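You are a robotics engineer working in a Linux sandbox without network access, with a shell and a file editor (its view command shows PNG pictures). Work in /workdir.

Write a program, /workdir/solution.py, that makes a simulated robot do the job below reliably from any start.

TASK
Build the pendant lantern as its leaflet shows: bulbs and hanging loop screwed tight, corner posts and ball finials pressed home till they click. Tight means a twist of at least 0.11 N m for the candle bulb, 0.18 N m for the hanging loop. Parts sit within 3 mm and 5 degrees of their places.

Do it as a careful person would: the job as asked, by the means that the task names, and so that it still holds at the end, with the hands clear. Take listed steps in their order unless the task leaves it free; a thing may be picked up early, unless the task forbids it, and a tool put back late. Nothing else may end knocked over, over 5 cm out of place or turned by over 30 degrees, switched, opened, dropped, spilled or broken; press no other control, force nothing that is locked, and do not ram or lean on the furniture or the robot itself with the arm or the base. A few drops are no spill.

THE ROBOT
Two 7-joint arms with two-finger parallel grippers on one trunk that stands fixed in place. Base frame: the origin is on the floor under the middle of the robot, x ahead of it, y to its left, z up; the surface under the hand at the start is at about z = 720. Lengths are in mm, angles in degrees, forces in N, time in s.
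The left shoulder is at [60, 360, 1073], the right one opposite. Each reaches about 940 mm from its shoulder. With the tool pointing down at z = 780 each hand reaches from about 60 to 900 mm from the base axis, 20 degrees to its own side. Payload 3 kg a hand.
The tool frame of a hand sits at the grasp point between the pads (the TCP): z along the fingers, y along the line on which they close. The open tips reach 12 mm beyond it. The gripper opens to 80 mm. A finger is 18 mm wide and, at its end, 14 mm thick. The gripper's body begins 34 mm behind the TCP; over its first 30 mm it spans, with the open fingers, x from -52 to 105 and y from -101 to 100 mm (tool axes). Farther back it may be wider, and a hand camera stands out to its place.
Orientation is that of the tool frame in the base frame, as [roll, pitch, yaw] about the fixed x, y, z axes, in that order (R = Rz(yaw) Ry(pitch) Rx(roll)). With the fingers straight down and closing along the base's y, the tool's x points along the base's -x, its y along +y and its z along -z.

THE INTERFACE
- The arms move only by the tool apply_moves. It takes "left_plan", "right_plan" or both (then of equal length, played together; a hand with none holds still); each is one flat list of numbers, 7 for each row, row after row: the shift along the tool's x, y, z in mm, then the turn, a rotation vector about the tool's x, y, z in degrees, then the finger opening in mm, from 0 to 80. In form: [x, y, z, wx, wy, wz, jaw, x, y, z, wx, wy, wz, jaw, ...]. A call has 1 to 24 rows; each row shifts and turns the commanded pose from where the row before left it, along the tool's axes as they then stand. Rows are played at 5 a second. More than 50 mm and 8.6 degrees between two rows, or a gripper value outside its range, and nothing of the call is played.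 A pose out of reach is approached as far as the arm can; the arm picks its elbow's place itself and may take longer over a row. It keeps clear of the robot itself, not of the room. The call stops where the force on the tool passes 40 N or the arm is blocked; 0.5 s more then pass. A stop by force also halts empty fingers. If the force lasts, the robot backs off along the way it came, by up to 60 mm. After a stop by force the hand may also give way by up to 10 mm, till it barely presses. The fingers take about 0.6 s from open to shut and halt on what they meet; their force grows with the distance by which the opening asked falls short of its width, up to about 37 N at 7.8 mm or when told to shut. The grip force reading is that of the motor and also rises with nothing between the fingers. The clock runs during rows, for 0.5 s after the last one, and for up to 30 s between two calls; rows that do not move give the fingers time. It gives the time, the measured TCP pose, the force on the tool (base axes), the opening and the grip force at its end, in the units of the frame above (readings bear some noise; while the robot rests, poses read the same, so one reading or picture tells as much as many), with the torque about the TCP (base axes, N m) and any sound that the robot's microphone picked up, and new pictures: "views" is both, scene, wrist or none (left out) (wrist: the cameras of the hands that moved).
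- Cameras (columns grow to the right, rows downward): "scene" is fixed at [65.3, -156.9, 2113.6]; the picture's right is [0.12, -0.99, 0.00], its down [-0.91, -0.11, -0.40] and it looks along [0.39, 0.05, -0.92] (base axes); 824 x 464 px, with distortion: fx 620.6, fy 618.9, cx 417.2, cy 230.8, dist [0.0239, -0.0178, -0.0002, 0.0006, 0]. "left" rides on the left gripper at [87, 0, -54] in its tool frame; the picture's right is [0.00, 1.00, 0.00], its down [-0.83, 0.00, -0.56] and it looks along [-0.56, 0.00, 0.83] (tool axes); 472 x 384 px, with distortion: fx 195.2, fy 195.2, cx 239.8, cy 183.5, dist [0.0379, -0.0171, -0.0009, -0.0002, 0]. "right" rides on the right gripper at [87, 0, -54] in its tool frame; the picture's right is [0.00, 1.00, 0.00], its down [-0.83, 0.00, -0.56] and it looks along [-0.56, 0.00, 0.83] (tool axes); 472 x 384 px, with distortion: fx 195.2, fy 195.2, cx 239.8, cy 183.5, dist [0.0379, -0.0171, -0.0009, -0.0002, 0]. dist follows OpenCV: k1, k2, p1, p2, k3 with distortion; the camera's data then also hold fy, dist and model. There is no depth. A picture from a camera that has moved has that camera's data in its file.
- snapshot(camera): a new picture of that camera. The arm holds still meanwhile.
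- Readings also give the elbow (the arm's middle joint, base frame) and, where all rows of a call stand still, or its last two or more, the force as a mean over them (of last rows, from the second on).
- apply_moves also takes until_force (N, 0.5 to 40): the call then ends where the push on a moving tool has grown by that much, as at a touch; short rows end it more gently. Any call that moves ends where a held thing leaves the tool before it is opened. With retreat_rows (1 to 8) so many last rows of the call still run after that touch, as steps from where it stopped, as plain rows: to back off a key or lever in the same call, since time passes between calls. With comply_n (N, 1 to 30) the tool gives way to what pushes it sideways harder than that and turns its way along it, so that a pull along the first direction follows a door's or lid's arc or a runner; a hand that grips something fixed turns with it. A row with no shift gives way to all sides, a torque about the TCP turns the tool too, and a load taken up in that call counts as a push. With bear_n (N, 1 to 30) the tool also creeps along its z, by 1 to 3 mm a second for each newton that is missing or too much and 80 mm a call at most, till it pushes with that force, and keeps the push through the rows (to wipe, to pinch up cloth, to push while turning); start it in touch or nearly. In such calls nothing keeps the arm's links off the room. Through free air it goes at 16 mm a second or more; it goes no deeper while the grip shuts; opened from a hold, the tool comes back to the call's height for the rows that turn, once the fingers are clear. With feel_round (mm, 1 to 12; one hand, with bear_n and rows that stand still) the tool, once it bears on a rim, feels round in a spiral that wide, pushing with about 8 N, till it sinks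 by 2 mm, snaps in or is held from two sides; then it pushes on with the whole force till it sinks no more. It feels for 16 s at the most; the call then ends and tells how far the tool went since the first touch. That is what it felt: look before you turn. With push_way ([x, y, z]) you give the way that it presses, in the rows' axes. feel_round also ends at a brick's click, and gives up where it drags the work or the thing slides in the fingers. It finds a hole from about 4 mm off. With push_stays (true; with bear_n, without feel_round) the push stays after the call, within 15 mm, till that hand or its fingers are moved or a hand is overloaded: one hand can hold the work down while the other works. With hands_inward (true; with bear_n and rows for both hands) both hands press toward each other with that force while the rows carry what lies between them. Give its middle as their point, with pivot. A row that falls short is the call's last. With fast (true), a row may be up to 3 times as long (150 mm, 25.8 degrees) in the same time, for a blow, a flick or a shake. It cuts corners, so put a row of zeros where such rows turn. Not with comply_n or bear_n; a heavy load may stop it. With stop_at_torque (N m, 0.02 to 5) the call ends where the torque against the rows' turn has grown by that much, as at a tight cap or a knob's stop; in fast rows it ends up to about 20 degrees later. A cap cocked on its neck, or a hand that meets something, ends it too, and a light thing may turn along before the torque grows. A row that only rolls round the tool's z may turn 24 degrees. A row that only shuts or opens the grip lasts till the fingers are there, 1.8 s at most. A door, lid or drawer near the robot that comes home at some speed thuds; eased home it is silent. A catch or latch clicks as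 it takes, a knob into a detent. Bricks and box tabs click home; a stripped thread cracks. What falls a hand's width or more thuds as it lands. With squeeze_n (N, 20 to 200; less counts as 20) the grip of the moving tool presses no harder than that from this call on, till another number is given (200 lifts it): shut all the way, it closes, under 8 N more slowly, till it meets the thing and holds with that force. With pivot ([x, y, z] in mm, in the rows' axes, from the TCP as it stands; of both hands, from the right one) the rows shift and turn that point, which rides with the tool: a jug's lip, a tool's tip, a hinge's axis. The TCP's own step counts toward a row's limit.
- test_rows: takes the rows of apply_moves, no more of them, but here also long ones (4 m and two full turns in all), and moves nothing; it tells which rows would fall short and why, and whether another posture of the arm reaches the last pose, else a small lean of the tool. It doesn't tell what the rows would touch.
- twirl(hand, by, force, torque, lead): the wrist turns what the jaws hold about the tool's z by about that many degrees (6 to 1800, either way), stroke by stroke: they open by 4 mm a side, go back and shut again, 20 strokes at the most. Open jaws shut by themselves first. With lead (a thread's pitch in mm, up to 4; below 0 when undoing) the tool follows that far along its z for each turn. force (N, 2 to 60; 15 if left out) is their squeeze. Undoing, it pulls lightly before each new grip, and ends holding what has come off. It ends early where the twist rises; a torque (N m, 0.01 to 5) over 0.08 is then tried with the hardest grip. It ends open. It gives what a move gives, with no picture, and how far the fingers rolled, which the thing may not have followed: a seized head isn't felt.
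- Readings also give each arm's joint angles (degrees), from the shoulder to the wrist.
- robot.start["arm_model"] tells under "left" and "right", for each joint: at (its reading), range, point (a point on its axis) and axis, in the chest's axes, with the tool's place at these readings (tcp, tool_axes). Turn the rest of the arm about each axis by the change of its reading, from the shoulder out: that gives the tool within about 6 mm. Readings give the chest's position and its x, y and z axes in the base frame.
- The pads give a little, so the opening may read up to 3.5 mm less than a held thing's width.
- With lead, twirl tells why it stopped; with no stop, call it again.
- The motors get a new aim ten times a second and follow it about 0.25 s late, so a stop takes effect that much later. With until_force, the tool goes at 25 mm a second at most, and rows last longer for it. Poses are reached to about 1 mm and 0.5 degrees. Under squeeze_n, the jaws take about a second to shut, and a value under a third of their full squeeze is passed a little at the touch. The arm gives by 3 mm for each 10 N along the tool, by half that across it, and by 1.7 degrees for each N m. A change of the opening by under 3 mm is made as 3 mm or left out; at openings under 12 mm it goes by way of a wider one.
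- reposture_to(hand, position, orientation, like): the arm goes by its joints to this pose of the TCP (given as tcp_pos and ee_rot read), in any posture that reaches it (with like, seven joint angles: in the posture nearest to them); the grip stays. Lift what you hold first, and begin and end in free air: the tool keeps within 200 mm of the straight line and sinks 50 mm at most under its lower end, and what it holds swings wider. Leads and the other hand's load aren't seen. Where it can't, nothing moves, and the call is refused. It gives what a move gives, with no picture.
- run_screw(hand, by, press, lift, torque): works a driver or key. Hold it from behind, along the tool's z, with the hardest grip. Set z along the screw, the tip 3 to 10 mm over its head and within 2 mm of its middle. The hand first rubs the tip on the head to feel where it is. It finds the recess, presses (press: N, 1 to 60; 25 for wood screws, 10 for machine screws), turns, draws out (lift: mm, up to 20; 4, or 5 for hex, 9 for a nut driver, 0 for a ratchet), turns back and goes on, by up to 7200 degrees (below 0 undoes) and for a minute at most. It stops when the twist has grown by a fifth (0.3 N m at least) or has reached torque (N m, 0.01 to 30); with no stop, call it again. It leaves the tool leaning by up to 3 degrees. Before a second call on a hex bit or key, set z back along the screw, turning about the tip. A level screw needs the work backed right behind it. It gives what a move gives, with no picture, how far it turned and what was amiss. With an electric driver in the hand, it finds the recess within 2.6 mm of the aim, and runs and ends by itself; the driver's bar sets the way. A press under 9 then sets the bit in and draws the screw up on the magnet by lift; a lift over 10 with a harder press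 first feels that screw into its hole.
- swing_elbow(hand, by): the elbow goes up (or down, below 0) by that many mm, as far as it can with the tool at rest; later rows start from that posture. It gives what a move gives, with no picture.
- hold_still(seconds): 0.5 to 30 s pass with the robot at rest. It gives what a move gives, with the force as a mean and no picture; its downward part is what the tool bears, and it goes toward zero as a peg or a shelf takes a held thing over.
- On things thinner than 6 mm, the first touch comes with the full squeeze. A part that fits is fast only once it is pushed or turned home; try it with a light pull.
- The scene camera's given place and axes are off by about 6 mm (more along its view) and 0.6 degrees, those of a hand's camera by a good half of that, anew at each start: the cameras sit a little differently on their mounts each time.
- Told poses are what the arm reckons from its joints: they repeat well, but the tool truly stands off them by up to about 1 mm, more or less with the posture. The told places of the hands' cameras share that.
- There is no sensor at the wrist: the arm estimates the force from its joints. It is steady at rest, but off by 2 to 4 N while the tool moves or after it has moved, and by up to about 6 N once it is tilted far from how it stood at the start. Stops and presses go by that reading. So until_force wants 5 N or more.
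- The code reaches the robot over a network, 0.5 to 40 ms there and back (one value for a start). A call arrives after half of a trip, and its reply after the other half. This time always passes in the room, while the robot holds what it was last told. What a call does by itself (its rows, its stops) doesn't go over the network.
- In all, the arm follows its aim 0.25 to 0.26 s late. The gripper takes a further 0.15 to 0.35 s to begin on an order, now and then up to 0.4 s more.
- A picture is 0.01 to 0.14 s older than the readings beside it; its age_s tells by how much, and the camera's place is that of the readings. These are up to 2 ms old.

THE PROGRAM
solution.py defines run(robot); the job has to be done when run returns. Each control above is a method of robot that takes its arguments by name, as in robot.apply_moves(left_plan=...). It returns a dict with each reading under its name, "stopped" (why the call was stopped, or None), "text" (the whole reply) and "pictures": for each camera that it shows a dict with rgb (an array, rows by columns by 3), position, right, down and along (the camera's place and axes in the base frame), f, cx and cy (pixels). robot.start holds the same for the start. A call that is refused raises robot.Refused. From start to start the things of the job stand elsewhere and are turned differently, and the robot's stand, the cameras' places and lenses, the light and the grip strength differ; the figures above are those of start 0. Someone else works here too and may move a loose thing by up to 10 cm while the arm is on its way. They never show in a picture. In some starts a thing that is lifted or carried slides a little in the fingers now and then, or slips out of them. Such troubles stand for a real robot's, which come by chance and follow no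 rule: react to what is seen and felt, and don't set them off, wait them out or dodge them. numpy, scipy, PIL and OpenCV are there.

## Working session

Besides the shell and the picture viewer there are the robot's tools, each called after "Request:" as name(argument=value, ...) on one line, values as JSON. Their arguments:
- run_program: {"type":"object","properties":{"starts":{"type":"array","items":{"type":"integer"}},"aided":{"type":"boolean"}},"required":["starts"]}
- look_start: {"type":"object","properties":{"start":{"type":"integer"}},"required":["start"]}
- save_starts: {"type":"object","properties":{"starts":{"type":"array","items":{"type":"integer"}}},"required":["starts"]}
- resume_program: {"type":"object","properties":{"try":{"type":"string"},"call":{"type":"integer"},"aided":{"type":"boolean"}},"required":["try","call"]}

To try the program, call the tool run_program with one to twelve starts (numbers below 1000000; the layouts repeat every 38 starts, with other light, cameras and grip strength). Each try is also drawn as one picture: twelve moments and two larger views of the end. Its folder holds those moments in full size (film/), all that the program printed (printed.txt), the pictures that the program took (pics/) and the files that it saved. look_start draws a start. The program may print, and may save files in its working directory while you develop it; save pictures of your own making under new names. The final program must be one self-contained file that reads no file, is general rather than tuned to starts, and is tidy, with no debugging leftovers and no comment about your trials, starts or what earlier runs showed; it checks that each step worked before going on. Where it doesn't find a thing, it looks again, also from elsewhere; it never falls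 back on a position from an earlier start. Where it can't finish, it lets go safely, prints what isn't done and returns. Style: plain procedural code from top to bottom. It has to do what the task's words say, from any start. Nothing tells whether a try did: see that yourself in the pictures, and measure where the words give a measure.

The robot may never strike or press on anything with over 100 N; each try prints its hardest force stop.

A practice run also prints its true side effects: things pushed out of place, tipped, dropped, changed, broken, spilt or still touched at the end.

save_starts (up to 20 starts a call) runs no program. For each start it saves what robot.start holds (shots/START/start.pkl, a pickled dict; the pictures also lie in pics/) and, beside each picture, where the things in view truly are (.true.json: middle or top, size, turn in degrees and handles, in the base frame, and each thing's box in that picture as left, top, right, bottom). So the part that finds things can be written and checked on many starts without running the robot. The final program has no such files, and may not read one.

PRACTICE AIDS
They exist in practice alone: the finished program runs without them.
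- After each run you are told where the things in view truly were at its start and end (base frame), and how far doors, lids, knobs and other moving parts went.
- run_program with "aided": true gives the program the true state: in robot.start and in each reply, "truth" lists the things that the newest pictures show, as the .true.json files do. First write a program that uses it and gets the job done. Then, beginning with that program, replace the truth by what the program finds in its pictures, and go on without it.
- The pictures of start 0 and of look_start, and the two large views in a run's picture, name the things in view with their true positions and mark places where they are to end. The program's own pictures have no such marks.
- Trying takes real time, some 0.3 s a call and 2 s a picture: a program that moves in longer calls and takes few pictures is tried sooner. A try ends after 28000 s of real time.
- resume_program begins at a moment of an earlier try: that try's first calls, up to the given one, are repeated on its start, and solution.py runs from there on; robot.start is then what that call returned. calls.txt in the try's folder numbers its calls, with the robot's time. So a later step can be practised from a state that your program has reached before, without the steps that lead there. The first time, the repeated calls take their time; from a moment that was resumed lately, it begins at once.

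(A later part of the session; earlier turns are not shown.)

```bash
cd /workdir; cat src/s8_plan*
```

```text
# ---------------------------------------------------------------- planning

MIDDLE = np.zeros((1, 2))
# The leaflet's steps. Heights are those of a part's foot over the table: where it meets what takes it,
# how low the hand brings it, and where it ends. It is gripped so far up its axis, standing and lying.
STEPS = {
    "cup": dict(places=STEMS, mouth=90, low=50, seat=22, standing=[12], lying=[6]),
    "sleeve": dict(places=STEMS, mouth=90, low=34.5, seat=34.2, standing=[45, 52], lying=[45, 35]),
    "bulb": dict(places=STEMS, mouth=90, low=82.5, seat=75.3, standing=[56], lying=[42, 50, 34]),
    "post": dict(places=CORNERS, mouth=30.3, low=10, seat=8.5, standing=[166], lying=[166, 135, 105, 75]),
    "roof": dict(places=MIDDLE, mouth=203.5, low=183.5, seat=183.5, standing=[52], lying=[42]),
    "finial": dict(places=CORNERS, mouth=203.5, low=196, seat=194, standing=[19], lying=[14]),
    "collar": dict(places=MIDDLE, mouth=254.5, low=235.5, seat=235.5, standing=[12], lying=[6]),
    "loop": dict(places=MIDDLE, mouth=254.5, low=253.5, seat=247.5, standing=[43], lying=[8]),
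}
ORDER = list(STEPS)
# How the tool may lean from the axis of a standing and of a lying part, and what that costs.
LEANS = {0: 0, 15: 1.5, 25: 3, 35: 4, 45: 5, -15: 2.5, -25: 4}
SIDE_LEANS = {-45: 0, -35: 1, -55: 1, -70: 2, -90: 1, -110: 2, -130: 3, 90: 1, 75: 1, 65: 2, 105: 2, 120: 2, 135: 3}
HARD = 25.0  # a cost at which a hand has hardly any room
LIFT, PUSH = 45.0, 38.0


def tool_for(kind, pose, grip, floor=TABLE_Z):
    """The tool pose for a grip on a resting thing, raised as far as the finger tips need to clear the floor."""
    tool = pose @ inverse(grip)
    wide = span(kind, grip) / 2 + 22 if abs(tool[2, 1]) > 0.05 else 0
    lowest = carry(tool, list(itertools.product((-9, 9), (-wide, wide), (-7, 12))))[:, 2].min()
    way = UP - tool[2, 1] * tool[:3, 1]
    return shift(*way / max(way[2], 0.1) * max(floor + 1.6 - lowest, 0)) @ tool


def usable(kind, pose, ways):
    """The grips for those of these (cost, tool pose) pairs that come from above and keep the palm off the thing."""
    own = carry(pose, SKINS[kind])
    floors = [TABLE_Z] + ([own[:, 2].min() + 1] if own[:, 2].min() > TABLE_Z + 4 else [])
    tools = [(cost, tool, tool_for(kind, pose, inverse(tool) @ pose, floor))
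             for cost, tool in ways for floor in floors if tool[2, 2] < -0.4]
    return [(cost, inverse(raised) @ pose) for cost, tool, raised in tools
            if apart(tool, raised) * -tool[2, 2] < 9.5 and hand_room(raised, 80, own) > 1]


def grips(kind, pose):
    """The ways to grip a resting thing across its axis: (cost, its pose in the tool frame)."""
    if lies(pose):
        spins, leans, heights = (90, 270), SIDE_LEANS, STEPS[kind]["lying"]
    else:
        spins, leans, heights = range(0, 360, {"post": 90, "loop": 180}.get(kind, 15)), LEANS, STEPS[kind]["standing"]
    return usable(kind, pose, [(cost + 2 * rank, pose @ hand_pose((0, 0, height), spin, lean)) for spin in spins
                               for lean, cost in leans.items() for rank, height in enumerate(heights)])


def rough_grips(kind, pose):
    """These and further grips, good enough for moving a thing aside."""
    ways = []
    if lies(pose):
        along = heading(pose[:3, 2])
        heights = range(15, 166, 15) if kind == "post" else STEPS[kind]["lying"] + {"sleeve": [15]}.get(kind, [])
        ways += [(carry(pose, height * UP), along, off) for height in heights
                 for off in ([0] if kind == "post" else range(-30, 31, 10))]
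        endwise = carry(pose, 7 * UP) + 16.5 * UP if kind == "loop" else middle_of(kind, pose)  # the loop by its nut's faces
        ways += [(endwise, along + 90, off) for off in range(-20, 21, 10)]
        ways += [(endwise + side * turn(z=along)[:3, 1], along + 90, 0) for side in (-4, 4)]
    elif kind == "loop":
        ways += [(carry(pose, STEPS[kind]["standing"][0] * UP), heading(pose[:3, 0]), off) for off in range(-40, 41, 10)]
    tools = [(4 + (abs(lean) + 2 * abs(off) + 4 * abs(roll)) / 10, hand_pose(place, yaw + off + side, lean, roll))
             for place, yaw, off in ways for side in (0, 180) for roll in (0, -14, 14, -26, 26)
             for lean in (-25, -15, 0, 8, 15, 25, 30, 35, 40, 45, 55)]
    return grips(kind, pose) + [(cost, grip) for cost, grip in usable(kind, pose, tools) if span(kind, grip) < 58]


def span(kind, grip):
    """How far the fingers must open to pass a thing in this grip."""
    x, y, z = carry(grip, SKINS[kind]).T
    return 2 * np.abs(y[(np.maximum(np.hypot(x, z), np.abs(x) + z) < 25) & (z < 13)]).max(initial=5)


def strain(hand, tools, jaws, rise, points):
    """For each tool pose, how tight it is to stand there and to rise from there; infinite where the arm can't."""
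    keys = np.column_stack([np.round(tools, 2).reshape(-1, 16), np.round(np.divide(jaws, 4))]) + 0.0
    _, first, again = np.unique(keys, axis=0, return_index=True, return_inverse=True)
    tools, jaws, costs = np.array(tools)[first], np.array(jaws)[first], np.full(len(first), np.inf)
    near = points[np.linalg.norm(points[:, :2] - tools[0, :2, 3], axis=1) < 210]
    rooms = np.array([40.0 * (stretch(hand, tool[:3, 3]) < 910) for tool in tools])
    for up in np.linspace(0, rise, 4):
        for i in np.flatnonzero(rooms > 1):
            rooms[i] = min(rooms[i], hand_room(shift(z=up) @ tools[i], jaws[i], near))
    free = rooms > 1
    if free.any():
        both = np.concatenate([tools[free], shift(z=rise) @ tools[free]])
        joints = postures(hand, both)
        spare = spare_turn(hand, joints, both).reshape(2, -1).min(0)
        arm = arm_room(hand, joints, cKDTree(points)).reshape(2, -1).min(0)
        bent_back = np.maximum(5 - joints[:, 5], 0).reshape(2, -1).max(0)  # the wrist may swing round on its way there
        tight = 15 / rooms[free] + 40 / np.maximum(spare, 1) + 40 / np.maximum(arm, 1) + bent_back / 3
        costs[free] = np.where((spare > 2) & (arm > 3), tight, np.inf)
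    return costs[again.ravel()]


def takes(kind, pose, ways, points):
    """Those of these ways to grip a thing in which a hand can take it up: (cost, hand, grip, opening)."""
    tools, jaws = [pose @ inverse(grip) for _, grip in ways], [span(kind, grip) + 6 for _, grip in ways]
    return [(cost + more, hand, grip, jaw) for hand in HANDS if ways
            for (cost, grip), jaw, more in zip(ways, jaws, strain(hand, tools, jaws, LIFT, points)) if more < np.inf]


def carries(kind, pose, taken, ends, rise, points):
    """The ways to bring a thing, so taken, to one of these poses, the easiest first: (cost, hand, grip, end)."""
    found = []
    for hand in HANDS:
        pairs = [(cost, grip, jaw, end) for cost, which, grip, jaw in taken if which == hand for end in ends]
        if pairs:
            tools = [tool_for(kind, end, grip) if end[2, 3] < TABLE_Z + 25 else end @ inverse(grip)
                     for _, grip, _, end in pairs]
            costs = strain(hand, tools, [pair[2] for pair in pairs], rise, points)
            found += [(cost + more + angle(pose[:3, :3] @ grip[1, :3], end[:3, :3] @ grip[1, :3]) / 200, hand, grip, end)
                      for (cost, grip, _, end), more in zip(pairs, costs) if more < np.inf]
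    return sorted(found, key=lambda way: way[0])


def carries_to_seat(kind, pose, place, points):
    step = STEPS[kind]
    low = the("base")["pose"] @ shift(*place, step["low"])
    ends = [low @ turn(z=degrees) for degrees in range(0, 360, 90 if kind in ("post", "roof") else 15)]
    taken = takes(kind, pose, grips(kind, pose), points)
    return carries(kind, pose, taken, ends, step["mouth"] - step["low"] + 15, points)


def outlook(thing, step):
    """The obstacles that there will be round a thing after a step of the leaflet, or at its own turn."""
    kinds = ORDER[:ORDER.index(step) + 1]
    built = [{"kind": kind, "pose": the("base")["pose"] @ shift(*place, STEPS[kind]["seat"])}
             for kind in kinds for place in seat_order(kind)]
    built = built[:-1] if step == thing["kind"] else built
    return obstacles(built + [other for other in besides(thing) if other["kind"] not in kinds])


def effort(thing, points):
    """How hard it is to take a thing up among these obstacles; infinite where no hand can."""
    kind, pose, least = thing["kind"], thing["pose"], np.inf
    for ways in (grips, rough_grips):
        if least > HARD:
            least = min([least] + [way[0] for way in takes(kind, pose, ways(kind, pose), points)])
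    return least


def seat_order(kind):
    """A step's places, the one farthest from the shoulder nearest to the rack first."""
    return sorted(STEPS[kind]["places"], key=lambda place: -stretch("left", carry(the("base")["pose"], (*place, 0))))


def free_spots(thing):
    """Places on the table with room to set a thing down, the roomy and near ones first."""
    grid = table_grid(20.0, TABLE_Z).reshape(-1, 3)
    radius = 45 if thing["kind"] == "post" else SHAPES[thing["kind"]]["radius"]
    grid = grid[within_table(grid) > radius + 25]
    room = cKDTree(obstacles(besides(thing))[:, :2]).query(grid[:, :2])[0] - radius
    far = np.array([min(stretch(hand, place) for hand in HANDS) for place in grid])
    trip = np.linalg.norm(grid - thing["pose"][:3, 3], axis=1)
    worth = np.minimum(room, 50) - 0.05 * trip - 0.2 * np.maximum(far - 620, 0)
    spots = []
    for i in np.argsort(-worth):
        if room[i] > 8 and len(spots) < 12 and all(np.linalg.norm(grid[i] - spot) > 70 for spot in spots):
            spots.append(grid[i])
    return spots


def resting_places(thing):
    """Groups of like poses in which a thing can be set down on its way to its place, the handiest first."""
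    kind, tree = thing["kind"], cKDTree(obstacles(besides(thing))[:, :2])
    if kind == "post" and not askew(thing):
        stops = [rack["pose"] @ shift(x, 0, RACK_FLOOR) for rack in every("rack") for x in RACK_SLOTS]
        yield from ([stop @ turn(z=degrees) for degrees in range(0, 360, 90)] for stop in stops
                    if all(apart(stop, post["pose"]) > 20 for post in every(kind)))
    for spot, rest in itertools.product(free_spots(thing), ways_to_rest(kind)):
        ends = [shift(*spot[:2]) @ turn(z=degrees) @ rest for degrees in range(0, 360, 45)]
        yield [end for end in ends if tree.query(carry(end, SKINS[kind])[:, :2])[0].min() > 8
               and within_table(carry(end, SKINS[kind])).min() > 0]


def carries_aside(thing, place):
    """Ways to set a thing down where it can be taken to its place from."""
    kind, now = thing["kind"], obstacles(besides(thing))
    later = now if kind == "post" else outlook(thing, kind)
    taken, found = sorted(takes(kind, thing["pose"], rough_grips(kind, thing["pose"]), now), key=lambda way: way[0]), []
    for ends in filter(None, resting_places(thing)):
        fitting = (way for way in taken if hand_room(tool_for(kind, ends[0], way[2]), way[3], now[:0]) > 1)
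        ways = carries(kind, thing["pose"], list(itertools.islice(fitting, 12)), ends, LIFT, now)
        for end in ends:
            way = next((way for way in ways if way[3] is end), None)
            onward = way and carries_to_seat(kind, end, place, later)
            if onward:
                found.append((way[0] + onward[0][0], *way[1:]))
        if len(found) > 5:
            break
    return sorted(found, key=lambda way: way[0])


def tips_behind(own, way):
    """The poses in which the shut fingers stand just behind these points, to push them this way: (cost, tool pose)."""
    across, middle = np.cross(UP, way), (own.min(0) + own.max(0)) / 2
    heights = np.linspace(own[:, 2].min() + 2, own[:, 2].max() - 5, 3)
    sides, yaws, leans = (0, -0.35, 0.35), np.arange(0, 360, 22.5), (0, 30, 45, 58, -20)
    for height, side, yaw, lean in itertools.product(heights, sides, yaws, leans):
        tool = hand_pose(middle + side * np.ptp(own @ across) * across, heading(way) + yaw, lean) @ shift(z=-8)
        tool[2, 3] += height - carry(tool, [(-9, 0, 12), (9, 0, 12)])[:, 2].min()
        if hand_room(tool, 0, own[:0]) < 2:
            continue
        while hand_room(tool, 0, own) < 2:
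            tool = shift(*-2 * way) @ tool
        near = own[np.linalg.norm(own - carry(tool, 8 * UP), axis=1) < 30]
        if all(hand_room(shift(*12 * way + 3 * UP + off * across) @ tool, 0, near) <= 0 for off in (-5, 5)):
            yield (height - TABLE_Z) / 4 + 12 * abs(side) + abs(lean) / 10 + min(yaw % 90, -yaw % 90) / 10, tool


def pushes(own, points, ways, worth):
    """The pushes that slide these points one of these ways, the best first: (cost, hand, from, to).

    worth gives the cost of how things stand after a shift.
    """
    tree, middle, found = cKDTree(points), own.mean(0), []
    for way in ways:
        step, rooms = shift(*PUSH * way), [tree.query(own + share * PUSH * way)[0].min() for share in (0, 0.2, 0.5, 1)]
        if min(rooms) < min(rooms[0] - 1, 5) or within_table(carry(step, middle)) < min(within_table(middle) - 1, 60):
            continue
        later = worth(step)
        tips = tips_behind(own[own[:, 2] < own[:, 2].min() + 28], way) if later < np.inf else []
        strokes = [(later + cost, shift(*-run_up * way) @ tool, step @ tool) for cost, tool in tips for run_up in (0, 20)]
        for hand in HANDS if strokes else ():
            costs, starts, ends = zip(*strokes)
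            costs = (strain(hand, starts, [0] * len(starts), LIFT, np.vstack([points, own]))
                     + strain(hand, ends, [0] * len(ends), 0, np.vstack([points, carry(step, own)])) + costs)
            found += [(cost, hand, start, end) for cost, start, end in zip(costs, starts, ends) if cost < np.inf]
    return (push for push in sorted(found, key=lambda push: push[0])
            if all(hand_room(tool, 0, points) > 1 for tool in line(*push[2:], 8.0)))


def pushes_of(thing):
    """The pushes that slide a thing toward the open."""
    own, points = carry(thing["pose"], SKINS[thing["kind"]]), obstacles(besides(thing))
    tree = cKDTree(points)

    def worth(step):
        room = tree.query(carry(step, own))[0].min()
        return min(effort({**thing, "pose": step @ thing["pose"]}, points), 60 - min(room, 20))

    return pushes(own, points, compass(16), worth)


def pushes_of_lantern(thing):
    """The pushes that slide the lantern square away, so that a thing beside it can be gripped."""
    base = the("base")
    built = [base] + [other for other in THINGS if other["seat"] is not None]
    own, rest = np.vstack([carry(one["pose"], SKINS[one["kind"]]) for one in built]), obstacles(besides(thing, *built))

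    def worth(step):
        near_home = apart(step @ base["pose"], ROOM["home"]) < PUSH + 5
        return effort(thing, np.vstack([rest, carry(step, own)])) if near_home else np.inf

    return pushes(own, obstacles(besides(*built)), compass(4) @ base["pose"][:3, :3].T, worth)
```

```bash
cd /workdir; cat src/s9_job.py
```

```text
# ---------------------------------------------------------------- handling

# For each thread: its pitch, the twist to reach, the room wanted for a stroke, and the turn that is made in plain
# strokes. These open wide on their way back, which a twirl does not, and so they don't drag the loop's flat ring.
THREADS = {"bulb": dict(lead=2.5, twist=0.22, sweep=180, plain=0), "loop": dict(lead=1.5, twist=0.3, sweep=270, plain=1420)}
TWIRL_JAW, SKIM = 48.0, 10.0
CLICKING = ("post", "finial")
TOUCH, PRESS = 7.0, 28.0
PECKS = np.vstack([np.zeros((1, 3)), 1.4 * compass(6)[[0, 3, 1, 4, 2, 5]],
                   2.8 * compass(12)[[0, 6, 1, 7, 11, 5, 2, 8, 10, 4, 3, 9]]])


def lower(hand, tool, speed, force=TOUCH):
    """Go to a pose or till the hand meets something. Gives how far above the pose it ends."""
    play(hand, line(ARMS[hand]["aim"], tool, speed), until_force=force)
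    return tool_pose(hand)[2, 3] - tool[2, 3]


def rise(hand, by):
    move(hand, shift(z=by) @ ARMS[hand]["aim"], 8.0)


def opening(thing, tool):
    """An opening that passes the thing easily and still leaves room round the fingers."""
    least, points = span(thing["kind"], inverse(tool) @ thing["pose"]), obstacles(besides(thing))
    return least + next((more for more in (16, 11, 8) if hand_room(tool, least + more, points) > 3), 6)


def look_again(thing, view):
    """See in a close picture that the loose things are where they were, and bring this one's pose up to date."""
    for other in [thing] + [one for one in besides(thing, the("base")) if one["seat"] is None]:
        points = carry(other["pose"], CORES[other["kind"]])
        seen = in_sight(view, points, posed(besides(other)))
        if seen.mean() > 0.6 and sample(view["colours"], project(view, points[seen]))[:, GREEN].mean() > 0.6:
            raise Setback(f"a {other['kind']} is no longer where it was")
    kind, others = thing["kind"], posed(besides(thing))
    pose, agree = fit_either_way(kind, thing["pose"], [view], others, 4)
    if agree < 0.5 and not on_base(pose):  # it may lean on a neighbour
        leaning = fit(SHAPES[kind], shift(z=4) @ thing["pose"], [view], ANY_WAY, others, 8)
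        pose, agree = leaning if leaning[1] > 0.75 else (pose, agree)
    if agree < 0.45:
        raise Setback(f"the {kind} does not look as it did")
    thing["pose"] = pose


def close_on(hand, thing, tool):
    """Come down over a thing and grip it."""
    if lower(hand, tool, 5.0, 10.0) > 4:
        raise Setback(f"the hand met something on its way to the {thing['kind']}")
    wide = span(thing["kind"], inverse(tool) @ thing["pose"])
    if not 0.45 * wide < set_jaws(hand, 0) < wide + 4:
        raise Setback(f"the fingers did not close on the {thing['kind']}")


def loosened(hand):
    """Whether the opening tells that the held thing has slid since its grip was last measured."""
    return bool(abs(reading(hand, "grip_width") - ARMS[hand]["load"]["width"]) > 0.5)


def seen_grip(hand, view, off):
    """How the held thing sits in the fingers, and whether it has slid by more than so many mm."""
    thing, tool, others = ARMS[hand]["load"], view["tool"], posed(besides())
    axes = turn(z=heading(tool[:3, 1]) - 90)[:3, :3]

    def fitted(drop, aside, down):
        return fit(SHAPES[thing["kind"]], shift(z=-drop) @ tool @ thing["grip"], [view],
                   [aside, 0.2, down, 0.3, 1.5 * down, 0.3 * down], others, 2 + 2.5 * down, axes)

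    near, near_agree = fitted(0, off, off)
    drops = (0, 8, 16, 24, 32) if loosened(hand) else (0,)
    far, far_agree = likeliest(thing["kind"], [fitted(drop, 1.5, 4) for drop in drops], [view], others)
    slid = far_agree > (0.5 if loosened(hand) else max(near_agree + 0.1, 0.5)) and apart(near, far) > 2
    return inverse(tool) @ (far if slid else near) if slid or near_agree > 0.5 else thing["grip"], slid


def check_load(hand, hover, view):
    """Measure the grip near a pose, where the held thing stands out best from what is behind it."""
    load, others, points = ARMS[hand]["load"], posed(besides()), obstacles(besides())
    hover = shift(z=30 * loosened(hand)) @ hover
    tools = [hover] + [shift(*out * (way + 0.25 * UP)) @ hover for out in (40, 80) for way in compass(8)]
    costs = strain(hand, tools, [view["jaw"]] * len(tools), 0, points)
    tools = [hover] + [tool for tool, cost in zip(tools, costs)
                       if cost < 8 and load_room(load, tool, points) > 10 and within_table(tool[:3, 3]) > 100]

    def worth(tool):
        edges = edge_points({**view, "tool": tool}, SHAPES[load["kind"]], tool @ load["grip"], others)
        return len(edges) * (1 - apart(tool, hover) / 2000) * min(within_table(tool[:3, 3]) / (tool[2, 3] - TABLE_Z), 1)

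    travel(hand, max(tools, key=worth))
    load.update(grip=seen_grip(hand, look(hand), 0.8)[0], width=reading(hand, "grip_width"))


def hover_over(kind, end, grip):
    """The tool pose from which a held thing is lowered to this pose."""
    return shift(z=STEPS[kind]["mouth"] - STEPS[kind]["low"] + 15 if on_base(end) else LIFT) @ end @ inverse(grip)


def lift(hand, end):
    """Lift the held thing, toward the table's middle if there is room, so that it isn't carried high over an edge."""
    arm, points = ARMS[hand], obstacles(besides())
    load, start, joints = arm["load"], shift(z=SKIM) @ arm["aim"], reading(hand, "joint angles")
    plumb, hover = shift(z=LIFT) @ arm["aim"], hover_over(load["kind"], end, load["grip"])

    def worth(stop):
        inland = min(within_table(stop[:3, 3]), hover[2, 3] - TABLE_Z + 40)
        return inland - 0.25 * apart(plumb, stop) - 0.2 * apart(stop, hover)

    def passable(stop):
        rows = line(start, stop, 10.0)
        if not all(min(hand_room(row, load["width"], points), load_room(load, row, points)) > 5 for row in rows[::-1]):
            return False
        angles = follow(hand, joints, rows)
        return spare_turn(hand, angles, np.array(rows)).min() > 5 and arm_room(hand, angles, cKDTree(points)).min() > 10

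    def risk(stop):
        angles = follow(hand, joints, line(start, stop, 30.0))
        corners = find_way(hand, angles[-1], stop, hover, end @ inverse(load["grip"]), load["width"], load)
        return exposure(hand, start, corners and [stop] + corners)

    stops = [shift(*out * way) @ plumb for out in range(50, 351, 50) for way in compass(24)]
    stops = sorted((stop for stop in stops if worth(stop) > worth(plumb) + 10), key=worth, reverse=True)
    stop = min([plumb, *itertools.islice(filter(passable, stops), 3)], key=risk)
    stopped = play(hand, line(arm["aim"], start, 8.0) + line(start, stop, 8.0 if stop is plumb else 20.0))
    if stopped or loosened(hand):
        raise Setback(stopped or f"the {load['kind']} slid in the fingers")


def take(thing, hand, grip, end):
    """Pick a thing up. Gives False where a close look shows that it wants another plan."""
    planned = tool_for(thing["kind"], thing["pose"], grip)
    ARMS[hand]["jaw"] = opening(thing, planned)
    travel(hand, shift(z=LIFT) @ planned, planned)
    look_again(thing, look(hand))
    tool = tool_for(thing["kind"], thing["pose"], grip)
    if apart(tool, planned) > 8 or np.linalg.norm(turn_between(tool, planned)) > 12 or \
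            hand_room(tool, opening(thing, tool), obstacles(besides(thing))) <= 0:
        return False
    set_jaws(hand, opening(thing, tool))
    move(hand, shift(z=LIFT - 8) @ tool)
    close_on(hand, thing, tool)
    thing["grip"] = shift(*carry(inverse(tool_pose(hand)), tool[:3, 3]) * (1, 0, 1)) @ inverse(tool) @ thing["pose"]
    ARMS[hand]["load"], thing["width"] = thing, reading(hand, "grip_width")
    lift(hand, end)
    LINK["clicked"] = False
    return True


def let_go(hand, pose):
    """Open the fingers round the held thing, which stands at this pose, and rise clear of it."""
    thing, arm = ARMS[hand]["load"], ARMS[hand]
    thing["pose"] = pose
    set_jaws(hand, opening(thing, arm["aim"]))
    arm["load"] = None
    rise(hand, LIFT)


def peck_in(hand, tool, depth, pecks):
    """From just over a tool pose at a mouth, go so deep into it, trying these offsets. Tells whether it went."""
    arm, weight = ARMS[hand], -reading(hand, "force")[2]
    for peck in pecks @ turn(z=heading(tool[:3, 1]) + 90)[:3, :3].T:
        if lower(hand, shift(*peck + 3 * UP) @ tool, 3.0, 10.0) > 4:
            return LINK["clicked"]
        if lower(hand, shift(*peck - np.clip(depth, 3, 7) * UP) @ tool, 1.5) < 3.5:
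            if depth < 8 or lower(hand, shift(*peck - depth * UP) @ tool, 4.0) < max(depth - 25, 4):
                return True
        if LINK["clicked"]:
            return True
        deepest = arm["aim"]
        rise(hand, tool[2, 3] + 5 - deepest[2, 3])
        if -reading(hand, "force")[2] > weight + 9:  # the part holds fast, and what took it comes up with it
            move(hand, deepest, 3.0)
            return True
    return False


def set_down(hand, end, leeway=15.0):
    """Put the held thing down at a resting pose, or where it touches no more than leeway above that."""
    thing = ARMS[hand]["load"]
    slot = thing["kind"] == "post" and not lies(end) and end[2, 3] > TABLE_Z + 4
    if slot or loosened(hand):
        check_load(hand, shift(z=LIFT) @ end @ inverse(thing["grip"]), look(hand))
    tool = end @ inverse(thing["grip"])
    travel(hand, shift(z=LIFT) @ tool, tool)
    if slot:
        down = peck_in(hand, shift(z=RACK_TOP - RACK_FLOOR) @ tool, RACK_TOP - RACK_FLOOR, PECKS)
    else:
        down = lower(hand, tool_for(thing["kind"], end, thing["grip"]), 4.0) < leeway
    if not down:
        raise Setback(f"something is in the way of setting the {thing['kind']} down")
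    let_go(hand, end)


def sight_lantern(view):
    """The shift and turn that take the lantern from where it is thought to be to where this picture shows it."""
    host = next((roof for roof in every("roof") if roof["seat"] is not None), the("base"))
    form, load = SHAPES[host["kind"]], ARMS[view["hand"]]["load"]
    others = posed(besides(host)) + ([(SHAPES[load["kind"]], view["tool"] @ load["grip"])] if load else [])
    pose, agree = fit(form, host["pose"], [view], [2, 2, 0.7, 0.2, 0.2, 1], others)
    note('   SIGHT', host["kind"], len(edge_points(view, form, host["pose"], others)), '%.2f' % agree)
    if agree < 0.3 and len(edge_points(view, form, host["pose"], others)) > 80:
        raise Setback("the lantern is no longer where it was")
    return pose @ inverse(host["pose"]) if agree > 0.4 else np.eye(4)


def insert(hand, end):
    """Bring the held part over its place and lower it there. Gives its pose."""
    thing, view = ARMS[hand]["load"], look(hand)
    kind, depth = thing["kind"], STEPS[thing["kind"]]["mouth"] - STEPS[thing["kind"]]["low"]
    for attempt, pecks in enumerate((PECKS[:7], PECKS[:7], PECKS)):
        check_load(hand, shift(z=depth + 15) @ end @ inverse(thing["grip"]), view)
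        tool = end @ inverse(thing["grip"])
        travel(hand, shift(z=depth + 15) @ tool, tool)
        for gap in (7, 4):
            view = look(hand)
            mouth = sight_lantern(view) @ shift(z=depth) @ end
            mouth = shift(*mouth[:3, 3]) @ turn(z=heading(mouth[:3, 0]))
            tool = mouth @ inverse(thing["grip"])
            lower(hand, shift(z=gap) @ tool, 3.0)
        doubtful = attempt == 0 and (loosened(hand) or seen_grip(hand, view, 0.3)[1])
        if not doubtful and peck_in(hand, tool, depth, pecks):
            return shift(z=-depth) @ mouth
        rise(hand, max(tool[2, 3] + 15 - ARMS[hand]["aim"][2, 3], 10))
    raise Setback(f"the {kind} does not go onto its place")


def widest_sweep(thing, spot, wanted):
    """The hand and the range of yaws that best give so long a free turn over an upright part."""
    points, found = obstacles(besides(thing)), []
    for hand in HANDS:
        yaws = easy_yaw(hand, spot) + np.arange(-150, 151, 10)
        costs = strain(hand, [hand_pose(spot - 7 * UP, yaw) for yaw in yaws], [TWIRL_JAW] * len(yaws), LIFT, points)
        detours = (apart(ARMS[hand]["aim"], thing["pose"]) + np.abs(yaws - hand_angles(hand, ARMS[hand]["aim"])[0])) / 200
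        found += [(min(yaws[j] - yaws[i], wanted) - 4 * costs[i:j + 1].max() - detours[j], hand, yaws[i], yaws[j])
                  for i, j in itertools.combinations(range(len(yaws)), 2)]
    if max(found)[0] == -np.inf:
        raise Setback(f"no hand has room over the {thing['kind']}")
    return max(found)[1:]


def press_home(hand):
    """Push straight down till the part has clicked."""
    for force in (PRESS, PRESS + 6):
        if not LINK["clicked"]:
            lower(hand, shift(z=-34) @ ARMS[hand]["aim"], 1.5, force)


def press_on_top(thing):
    """Press a part home with the tips of the shut fingers. Gives the hand that did it."""
    top, found = carry(thing["pose"], SHAPES[thing["kind"]]["corners"][:, 2].max() * UP), []
    for hand, lean in itertools.product(HANDS, (0, 12, -12, 24, -24)):
        tools = [hand_pose(top, easy_yaw(hand, top) + yaw, lean) @ shift(5 * np.sign(lean), 0, -12)
                 for yaw in range(-150, 151, 15)]
        costs = strain(hand, tools, [TWIRL_JAW] * len(tools), LIFT, obstacles(besides(thing)))
        detours = [(apart(ARMS[hand]["aim"], tool) + np.linalg.norm(turn_between(ARMS[hand]["aim"], tool))) / 800
                   for tool in tools]
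        found += [(cost + detour + abs(lean) / 3, hand, tool) for cost, detour, tool in zip(costs, detours, tools)]
    cost, hand, tool = min(found, key=lambda way: way[0])
    if cost == np.inf:
        raise Setback(f"no hand has room over the {thing['kind']}")
    travel(hand, shift(z=14) @ tool, tool)
    set_jaws(hand, 0)
    press_home(hand)
    rise(hand, LIFT)
    set_jaws(hand, TWIRL_JAW)
    if not LINK["clicked"]:
        raise Setback(f"the {thing['kind']} does not click")
    return hand


def square_on(hand, thing, place):
    """Whether a new picture shows a part square on the thread at this place. If so, its pose is brought up to date."""
    view = look(hand)
    axis = (sight_lantern(view) @ the("base")["pose"] @ shift(*place))[:2, 3]
    guesses = [shift(*axis, thing["pose"][2, 3]) @ turn(z=degrees) for degrees in range(0, 180, 20)]
    pose, agree = max((fit(SHAPES[thing["kind"]], guess, [view], [2, 2, 2, 0, 0, 10], posed(besides(thing)), 8)
                       for guess in guesses), key=lambda pair: pair[1])
    note('   SQUARE', thing["kind"], pose[:2, 3] - axis, '%.2f' % agree, heading(pose[:3, 0]), heading(thing["pose"][:3, 0]), pose[2, 3] - TABLE_Z)
    if agree < 0.45 or np.linalg.norm(pose[:2, 3] - axis) > 2:
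        return False
    thing["pose"] = pose
    return True


def take_off(hand, thing):
    """If a part leans on its thread, set it back on the table."""
    views = close_views(hand, middle_of(thing["kind"], thing["pose"]), (120, 40, -40, -120))
    guesses = [thing["pose"] @ turn(*10 * way) for way in compass(4)]
    pose, agree = max((fit(SHAPES[thing["kind"]], guess, views, ANY_WAY, posed(besides(thing)), 8) for guess in guesses),
                      key=lambda pair: pair[1]) if views else (None, 0.0)
    if agree > 0.55:
        thing["pose"] = pose
        plan = way_aside(thing) if angle(pose[:3, 2], UP) > 4 else None
        if plan:
            transfer(*plan)


def stroke(hand, by, thread, plain):
    """Grip, turn by so much along a thread, and open again. Gives why it stopped early, or an empty text."""
    arm = ARMS[hand]
    if not plain:
        stopped = command("twirl", hand=hand, by=float(np.clip(by, 20, 178)), force=15, lead=thread["lead"],
                          torque=thread["twist"])["stopped"]
        arm.update(aim=tool_pose(hand), rests=0)
    elif set_jaws(hand, 0, 20) > 2:
        sunk = arm["aim"] @ shift(z=by * thread["lead"] / 360)
        stopped = play(hand, sweep(hand, sunk, sunk @ turn(z=by), 25.0), stop_at_torque=thread["twist"] + 0.1)
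    else:
        stopped = "the jaws hold nothing"
    set_jaws(hand, TWIRL_JAW)
    return stopped or ""


def screw_tight(thing, place):
    """Turn a part that stands on its thread till it has twice borne the full twist. Gives the hand that did it."""
    kind, thread, height = thing["kind"], THREADS[thing["kind"]], STEPS[thing["kind"]]["standing"][0] * UP
    spot = carry(thing["pose"], height)
    hand, least, most = widest_sweep(thing, spot, thread["sweep"])
    ARMS[hand]["jaw"] = TWIRL_JAW
    travel(hand, hand_pose(spot + LIFT * UP, most), hand_pose(spot, most))
    if not square_on(hand, thing, place):
        take_off(hand, thing)
        raise Setback(f"the {kind} did not stand square on its thread")
    if lower(hand, hand_pose(carry(thing["pose"], height), most), 5.0, 10.0) > 4:
        raise Setback(f"the hand met something on its way to the {kind}")
    left, stopped, held = thread["plain"], "", 0
    for _ in range(int(16 / thread["lead"] * 360 / min(most - least, 120))):
        first = most if kind == "bulb" else most + 5 - (most + 5 - heading(thing["pose"][:3, 0])) % 180
        play(hand, sweep(hand, ARMS[hand]["aim"], hand_pose(carry(thing["pose"], height), first), 25.0))
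        plain = left > 5 and not stopped
        stopped = stroke(hand, min(max(first - least, 20), left if plain else np.inf), thread, plain)
        rolled = first - hand_angles(hand, tool_pose(hand))[0]
        sunk = min(rolled * thread["lead"] / 360, thing["pose"][2, 3] - TABLE_Z - STEPS[kind]["seat"])
        left, thing["pose"] = left - rolled, thing["pose"] @ shift(z=-sunk) @ turn(z=-rolled)
        held = held + 1 if "rose to the torque" in stopped else 0
        if held == 2:
            rise(hand, LIFT)
            return hand
        if ("nothing" in stopped or kind == "loop" and not plain) and not square_on(hand, thing, place):
            raise Setback(f"the {kind} has left its thread")
    raise Setback(f"the {kind} does not come tight")


def check_seat(hand, thing, place):
    """See that a part sits where it belongs, and count it as built in."""
    views = [look(hand)]
    move_base(sight_lantern(views[0]) @ the("base")["pose"])
    kind, base = thing["kind"], the("base")["pose"]
    seat = shift(*place, STEPS[kind]["seat"]) @ turn(z=heading(thing["pose"][:3, 0]) - heading(base[:3, 0]))
    for eye, yaws in ((hand, ()), (hand, (-60, 60)), (hand, (120, 0, -120)), (other_hand(hand), (-120, -40, 40, 120))):
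        views += close_views(eye, middle_of(kind, base @ seat), yaws)
        pose, agree = fit(SHAPES[kind], base @ seat, views, [1, 1, 3, 0.3, 0.3, 2], posed(besides(thing)))
        note('   SEAT', kind, pose[:3, 3] - (base @ seat)[:3, 3], '%.2f' % agree)
        if agree > 0.45 and (np.abs(pose - base @ seat)[:3, 3] < (3, 3, 4)).all():
            thing.update(pose=base @ seat, seat=seat)
            return
    raise Setback(f"the {kind} does not sit right")


# ---------------------------------------------------------------- the job

FAILED = []  # the hands and tool poses at which a carry of the present step has ended in a setback


def alike(a, b):
    return apart(a, b) < 15 and np.linalg.norm(turn_between(a, b)) < 18


def workable(thing, ways):
    """The easiest and safest of these ways that the arm can follow through, those that have failed before last."""
    def ends(way):
        return thing["pose"] @ inverse(way[2]), way[3] @ inverse(way[2])

    def failures(way):
        return sum(way[1] == hand and alike(tool, pose) for hand, pose in FAILED for tool in ends(way))

    tried, least, plan = [], (1, np.inf), None
    for way in sorted(ways, key=failures):
        (cost, hand, grip, end), (pick, put) = way, ends(way)
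        if (failures(way), cost + 1) > least or len(tried) == 8:
            break
        if any(hand == was and alike(pick, a) and alike(put, b) for was, a, b in tried):
            continue
        tried.append((hand, pick, put))
        lifted, hover, jaw = shift(z=LIFT) @ pick, hover_over(thing["kind"], end, grip), span(thing["kind"], grip)
        ARMS[hand]["load"], thing["grip"] = thing, grip
        corners = find_way(hand, postures(hand, [lifted])[0], lifted, hover, put, jaw, thing)
        ARMS[hand]["load"] = None
        rank = failures(way), cost + 40 * exposure(hand, lifted, corners)
        if corners and rank < least:
            least, plan = rank, (thing, hand, grip, end)
    return plan


def on_base(pose):
    return np.abs(carry(inverse(the("base")["pose"]), pose[:3, 3])[:2]).max() < 85


def transfer(thing, hand, grip, end):
    """Carry out a plan. Gives False where a close look shows that it wants another."""
    note('PLAN', thing["kind"], hand, desc(thing["pose"]), 'pick', hand_angles(hand, thing["pose"] @ inverse(grip)), 'to', end[:3, 3], hand_angles(hand, end @ inverse(grip)))
    FAILED.append((hand, thing["pose"] @ inverse(grip)))
    taken = take(thing, hand, grip, end)
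    if taken:
        FAILED[-1] = hand, end @ inverse(grip)
        if on_base(end):
            thing["pose"] = insert(hand, end)
        else:
            set_down(hand, end)
    FAILED.pop()
    return taken


def loose(kind):
    return [thing for thing in every(kind) if thing["seat"] is None]


def way_aside(thing):
    return workable(thing, carries_aside(thing, seat_order(thing["kind"])[-1]))


def way_to_room(thing):
    """A plan to move a part aside that keeps the hands from this one, or None."""
    middle = middle_of(thing["kind"], thing["pose"])
    near = [(np.linalg.norm(middle_of(kind, other["pose"]) - middle), other) for kind in ORDER for other in loose(kind)
            if other is not thing and (kind != "post" or lies(other["pose"]))]
    near = [other for distance, other in sorted(near, key=lambda pair: pair[0]) if distance < 200]
    if effort(thing, obstacles(besides(thing, *near))) >= effort(thing, obstacles(besides(thing))) - 2:
        return None
    near.sort(key=lambda other: effort(thing, obstacles(besides(thing, other))))
    return next(filter(None, map(way_aside, near)), None)


def push_out(thing, choices=pushes_of, force=10.0):
    """If a push of the shut fingers can free a thing for gripping, make it. All then has to be looked for anew."""
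    for _, hand, start, end in choices(thing):
        if not any(hand == was and alike(start, pose) for was, pose in FAILED):
            note('PUSH', thing["kind"], hand, desc(thing["pose"]), start[:3, 3], hand_angles(hand, start), end[:3, 3])
            FAILED.append((hand, start))
            ARMS[hand]["jaw"] = 14.0
            travel(hand, shift(z=LIFT) @ start, start)
            set_jaws(hand, 0)
            if lower(hand, start, 4.0) < 4:
                lower(hand, end, 2.0, force)
                lower(hand, start, 4.0, 15.0)
            rise(hand, LIFT)
            raise Setback(f"it took a push to get at a {thing['kind']}")


def next_carry(kind, places):
    """The plan that brings a part of this kind nearer to one of these places, if it can be to the first."""
    def ways_to(thing, place):
        return [] if askew(thing) else carries_to_seat(kind, thing["pose"], place, obstacles(besides(thing)))

    def plans():
        for ways, thing in choices:
            yield workable(thing, ways)
            yield workable(thing, carries_aside(thing, places[0]))
        for _, thing in choices:
            yield from (workable(thing, ways_to(thing, place)) for place in places[1:])
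            yield way_to_room(thing)

    choices = sorted(((ways_to(thing, places[0]), thing) for thing in loose(kind)),
                     key=lambda choice: (not on_base(choice[1]["pose"]), choice[0][0][0] if choice[0] else np.inf))
    plan = next(filter(None, plans()), None)
    if plan is None:
        for _, thing in choices:
            push_out(thing)
            if not on_base(thing["pose"]):
                push_out(thing, pushes_of_lantern, 25.0)
        FAILED.clear()
        raise Setback(f"no {kind} is within reach" if choices else f"no {kind} is to be seen")
    return plan


def bring(kind, places):
    """Get a part of this kind onto one of these places. Gives it and the hand that still holds it."""
    for _ in range(8):
        thing, hand, grip, end = next_carry(kind, places)
        if transfer(thing, hand, grip, end) and on_base(end):
            return thing, hand
    raise Setback(f"no {kind} could be brought to its place")


def stands_on(thing, place):
    """Whether a part stands on this place, pushed home or not."""
    at, step = inverse(the("base")["pose"]) @ thing["pose"], STEPS[thing["kind"]]
    return at[2, 2] > 0.97 and np.allclose(at[:2, 3], place, atol=6) and step["seat"] - 8 < at[2, 3] < step["low"] + 5


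def build_in(kind, places):
    """Build in one part of this kind, at one of these places."""
    thing = next((thing for thing in loose(kind) for place in places if stands_on(thing, place)), None)
    hand = nearest_hand(the("base")["pose"][:3, 3])
    if thing is None:
        thing, hand = bring(kind, places)
        if kind == "post" and ARMS[hand]["aim"][2, 2] < -0.6:
            press_home(hand)
        let_go(hand, thing["pose"])
    place = min(places, key=lambda place: apart(the("base")["pose"] @ shift(*place), thing["pose"]))
    if kind in CLICKING and not LINK["clicked"]:
        hand = press_on_top(thing)
    if kind in THREADS:
        checkpoint('screw')
        hand = screw_tight(thing, place)
    check_seat(hand, thing, place)
    LINK["clicked"] = False


def clear_ahead(step):
    """Before a step, move parts aside that the hands could hardly get at from then on."""
    for kind in ORDER[ORDER.index(step):]:
        stages = ORDER[ORDER.index(step):ORDER.index(kind) + 1]
        for thing in loose(kind):
            for _ in range(4):
                if any(effort(thing, outlook(thing, stage)) < HARD for stage in reversed(stages)):
                    break
                plan = way_aside(thing) or way_to_room(thing)
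                if plan is None and effort(thing, obstacles(besides(thing))) == np.inf:
                    push_out(thing)
                if plan is None or transfer(*plan) and plan[0] is thing:
                    break


def open_places(kind):
    taken = [thing["seat"][:2, 3] for thing in every(kind) if thing["seat"] is not None]
    return [place for place in seat_order(kind) if not any(np.allclose(place, other) for other in taken)]


def to_do():
    """The kind of each part that is not built in yet, in the leaflet's order."""
    return [kind for kind in ORDER for _ in range(missing(kind) + len(loose(kind)))]


def put_back(hand):
    """Put the held thing back where it came from, or else on a free spot of the table."""
    thing, aim = ARMS[hand]["load"], ARMS[hand]["aim"]
    home = thing["pose"]
    away = (aim @ thing["grip"] - home)[:3, 3]
    if np.linalg.norm(away[:2]) < 8 and lower(hand, shift(z=-away[2]) @ aim, 3.0) < LIFT - 7:
        let_go(hand, home)
        return
    lower(hand, shift(z=30) @ aim, 5.0, 15.0)
    try:
        set_down(hand, home, LIFT)
    except Setback:
        if not holds(hand):
            raise
        lowest = carry(home, SHAPES[thing["kind"]]["corners"])[:, 2].min()
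        lower(hand, shift(z=30) @ ARMS[hand]["aim"], 5.0, 15.0)
        set_down(hand, shift(*free_spots(thing)[0] - (*middle_of(thing["kind"], home)[:2], lowest)) @ home, LIFT)


def free_hand(hand):
    """After a setback, put back what the hand still holds and lift it clear."""
    arm = ARMS[hand]
    if arm["load"] and holds(hand):
        put_back(hand)
    else:
        arm["load"] = None
        set_jaws(hand, arm["jaw"] or reading(hand, "grip_width") + 10)
        if arm["aim"][2, 3] < SURVEY_Z:
            rise(hand, 20)


def look_over():
    """Free both hands and find out where everything is."""
    for hand in HANDS:
        free_hand(hand)
    views = scan()
    if "backdrops" in ROOM:
        take_stock(views)
    else:
        first_survey(views)
    checkpoint('scanned')
    for kind in filter(missing, STEPS):
        search(kind, views)


def build(unsure=True):
    """Work through the leaflet. After a setback, look the table over and try again."""
    setbacks, cleared = 0, None
    while setbacks < 7 and (unsure or to_do()):
        try:
            if unsure:
                look_over()
                checkpoint('surveyed')
                unsure, cleared = False, None
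            kind = to_do()[0]
            if cleared != kind and setbacks < 3:
                clear_ahead(kind)
                cleared = kind
            checkpoint(kind)
            build_in(kind, open_places(kind))
            setbacks = 0
            FAILED.clear()
        except Setback as setback:
            print(f"Setback: {setback}.")
            note('SETBACK', setback, [f.name for f in traceback.extract_tb(setback.__traceback__)])
            setbacks, unsure = setbacks + 1, True


def put_down_here(hand):
    """Lower what the hand holds till it touches, and let go."""
    if ARMS[hand]["load"]:
        lower(hand, shift(z=TABLE_Z + 14 - ARMS[hand]["aim"][2, 3]) @ ARMS[hand]["aim"], 4.0)
        let_go(hand, tool_pose(hand) @ ARMS[hand]["load"]["grip"])


def withdraw():
    """End with both hands empty and clear of the work, and tell what is not done."""
    for hand, action in itertools.product(HANDS, (free_hand, put_down_here, park)):
        try:
            action(hand)
        except Setback as setback:
            print(f"Setback: {setback}.")
    print(f"Not built in: {', '.join(to_do())}." if to_do() else "The lantern is built.")


def run(robot):
    connect(robot)
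    for hand in HANDS:
        aim = ARMS[hand]["aim"]
        play(hand, line(aim, shift(z=max(SURVEY_Z - aim[2, 3], 0) + 2) @ aim, 30.0))
    build()
    withdraw()
```

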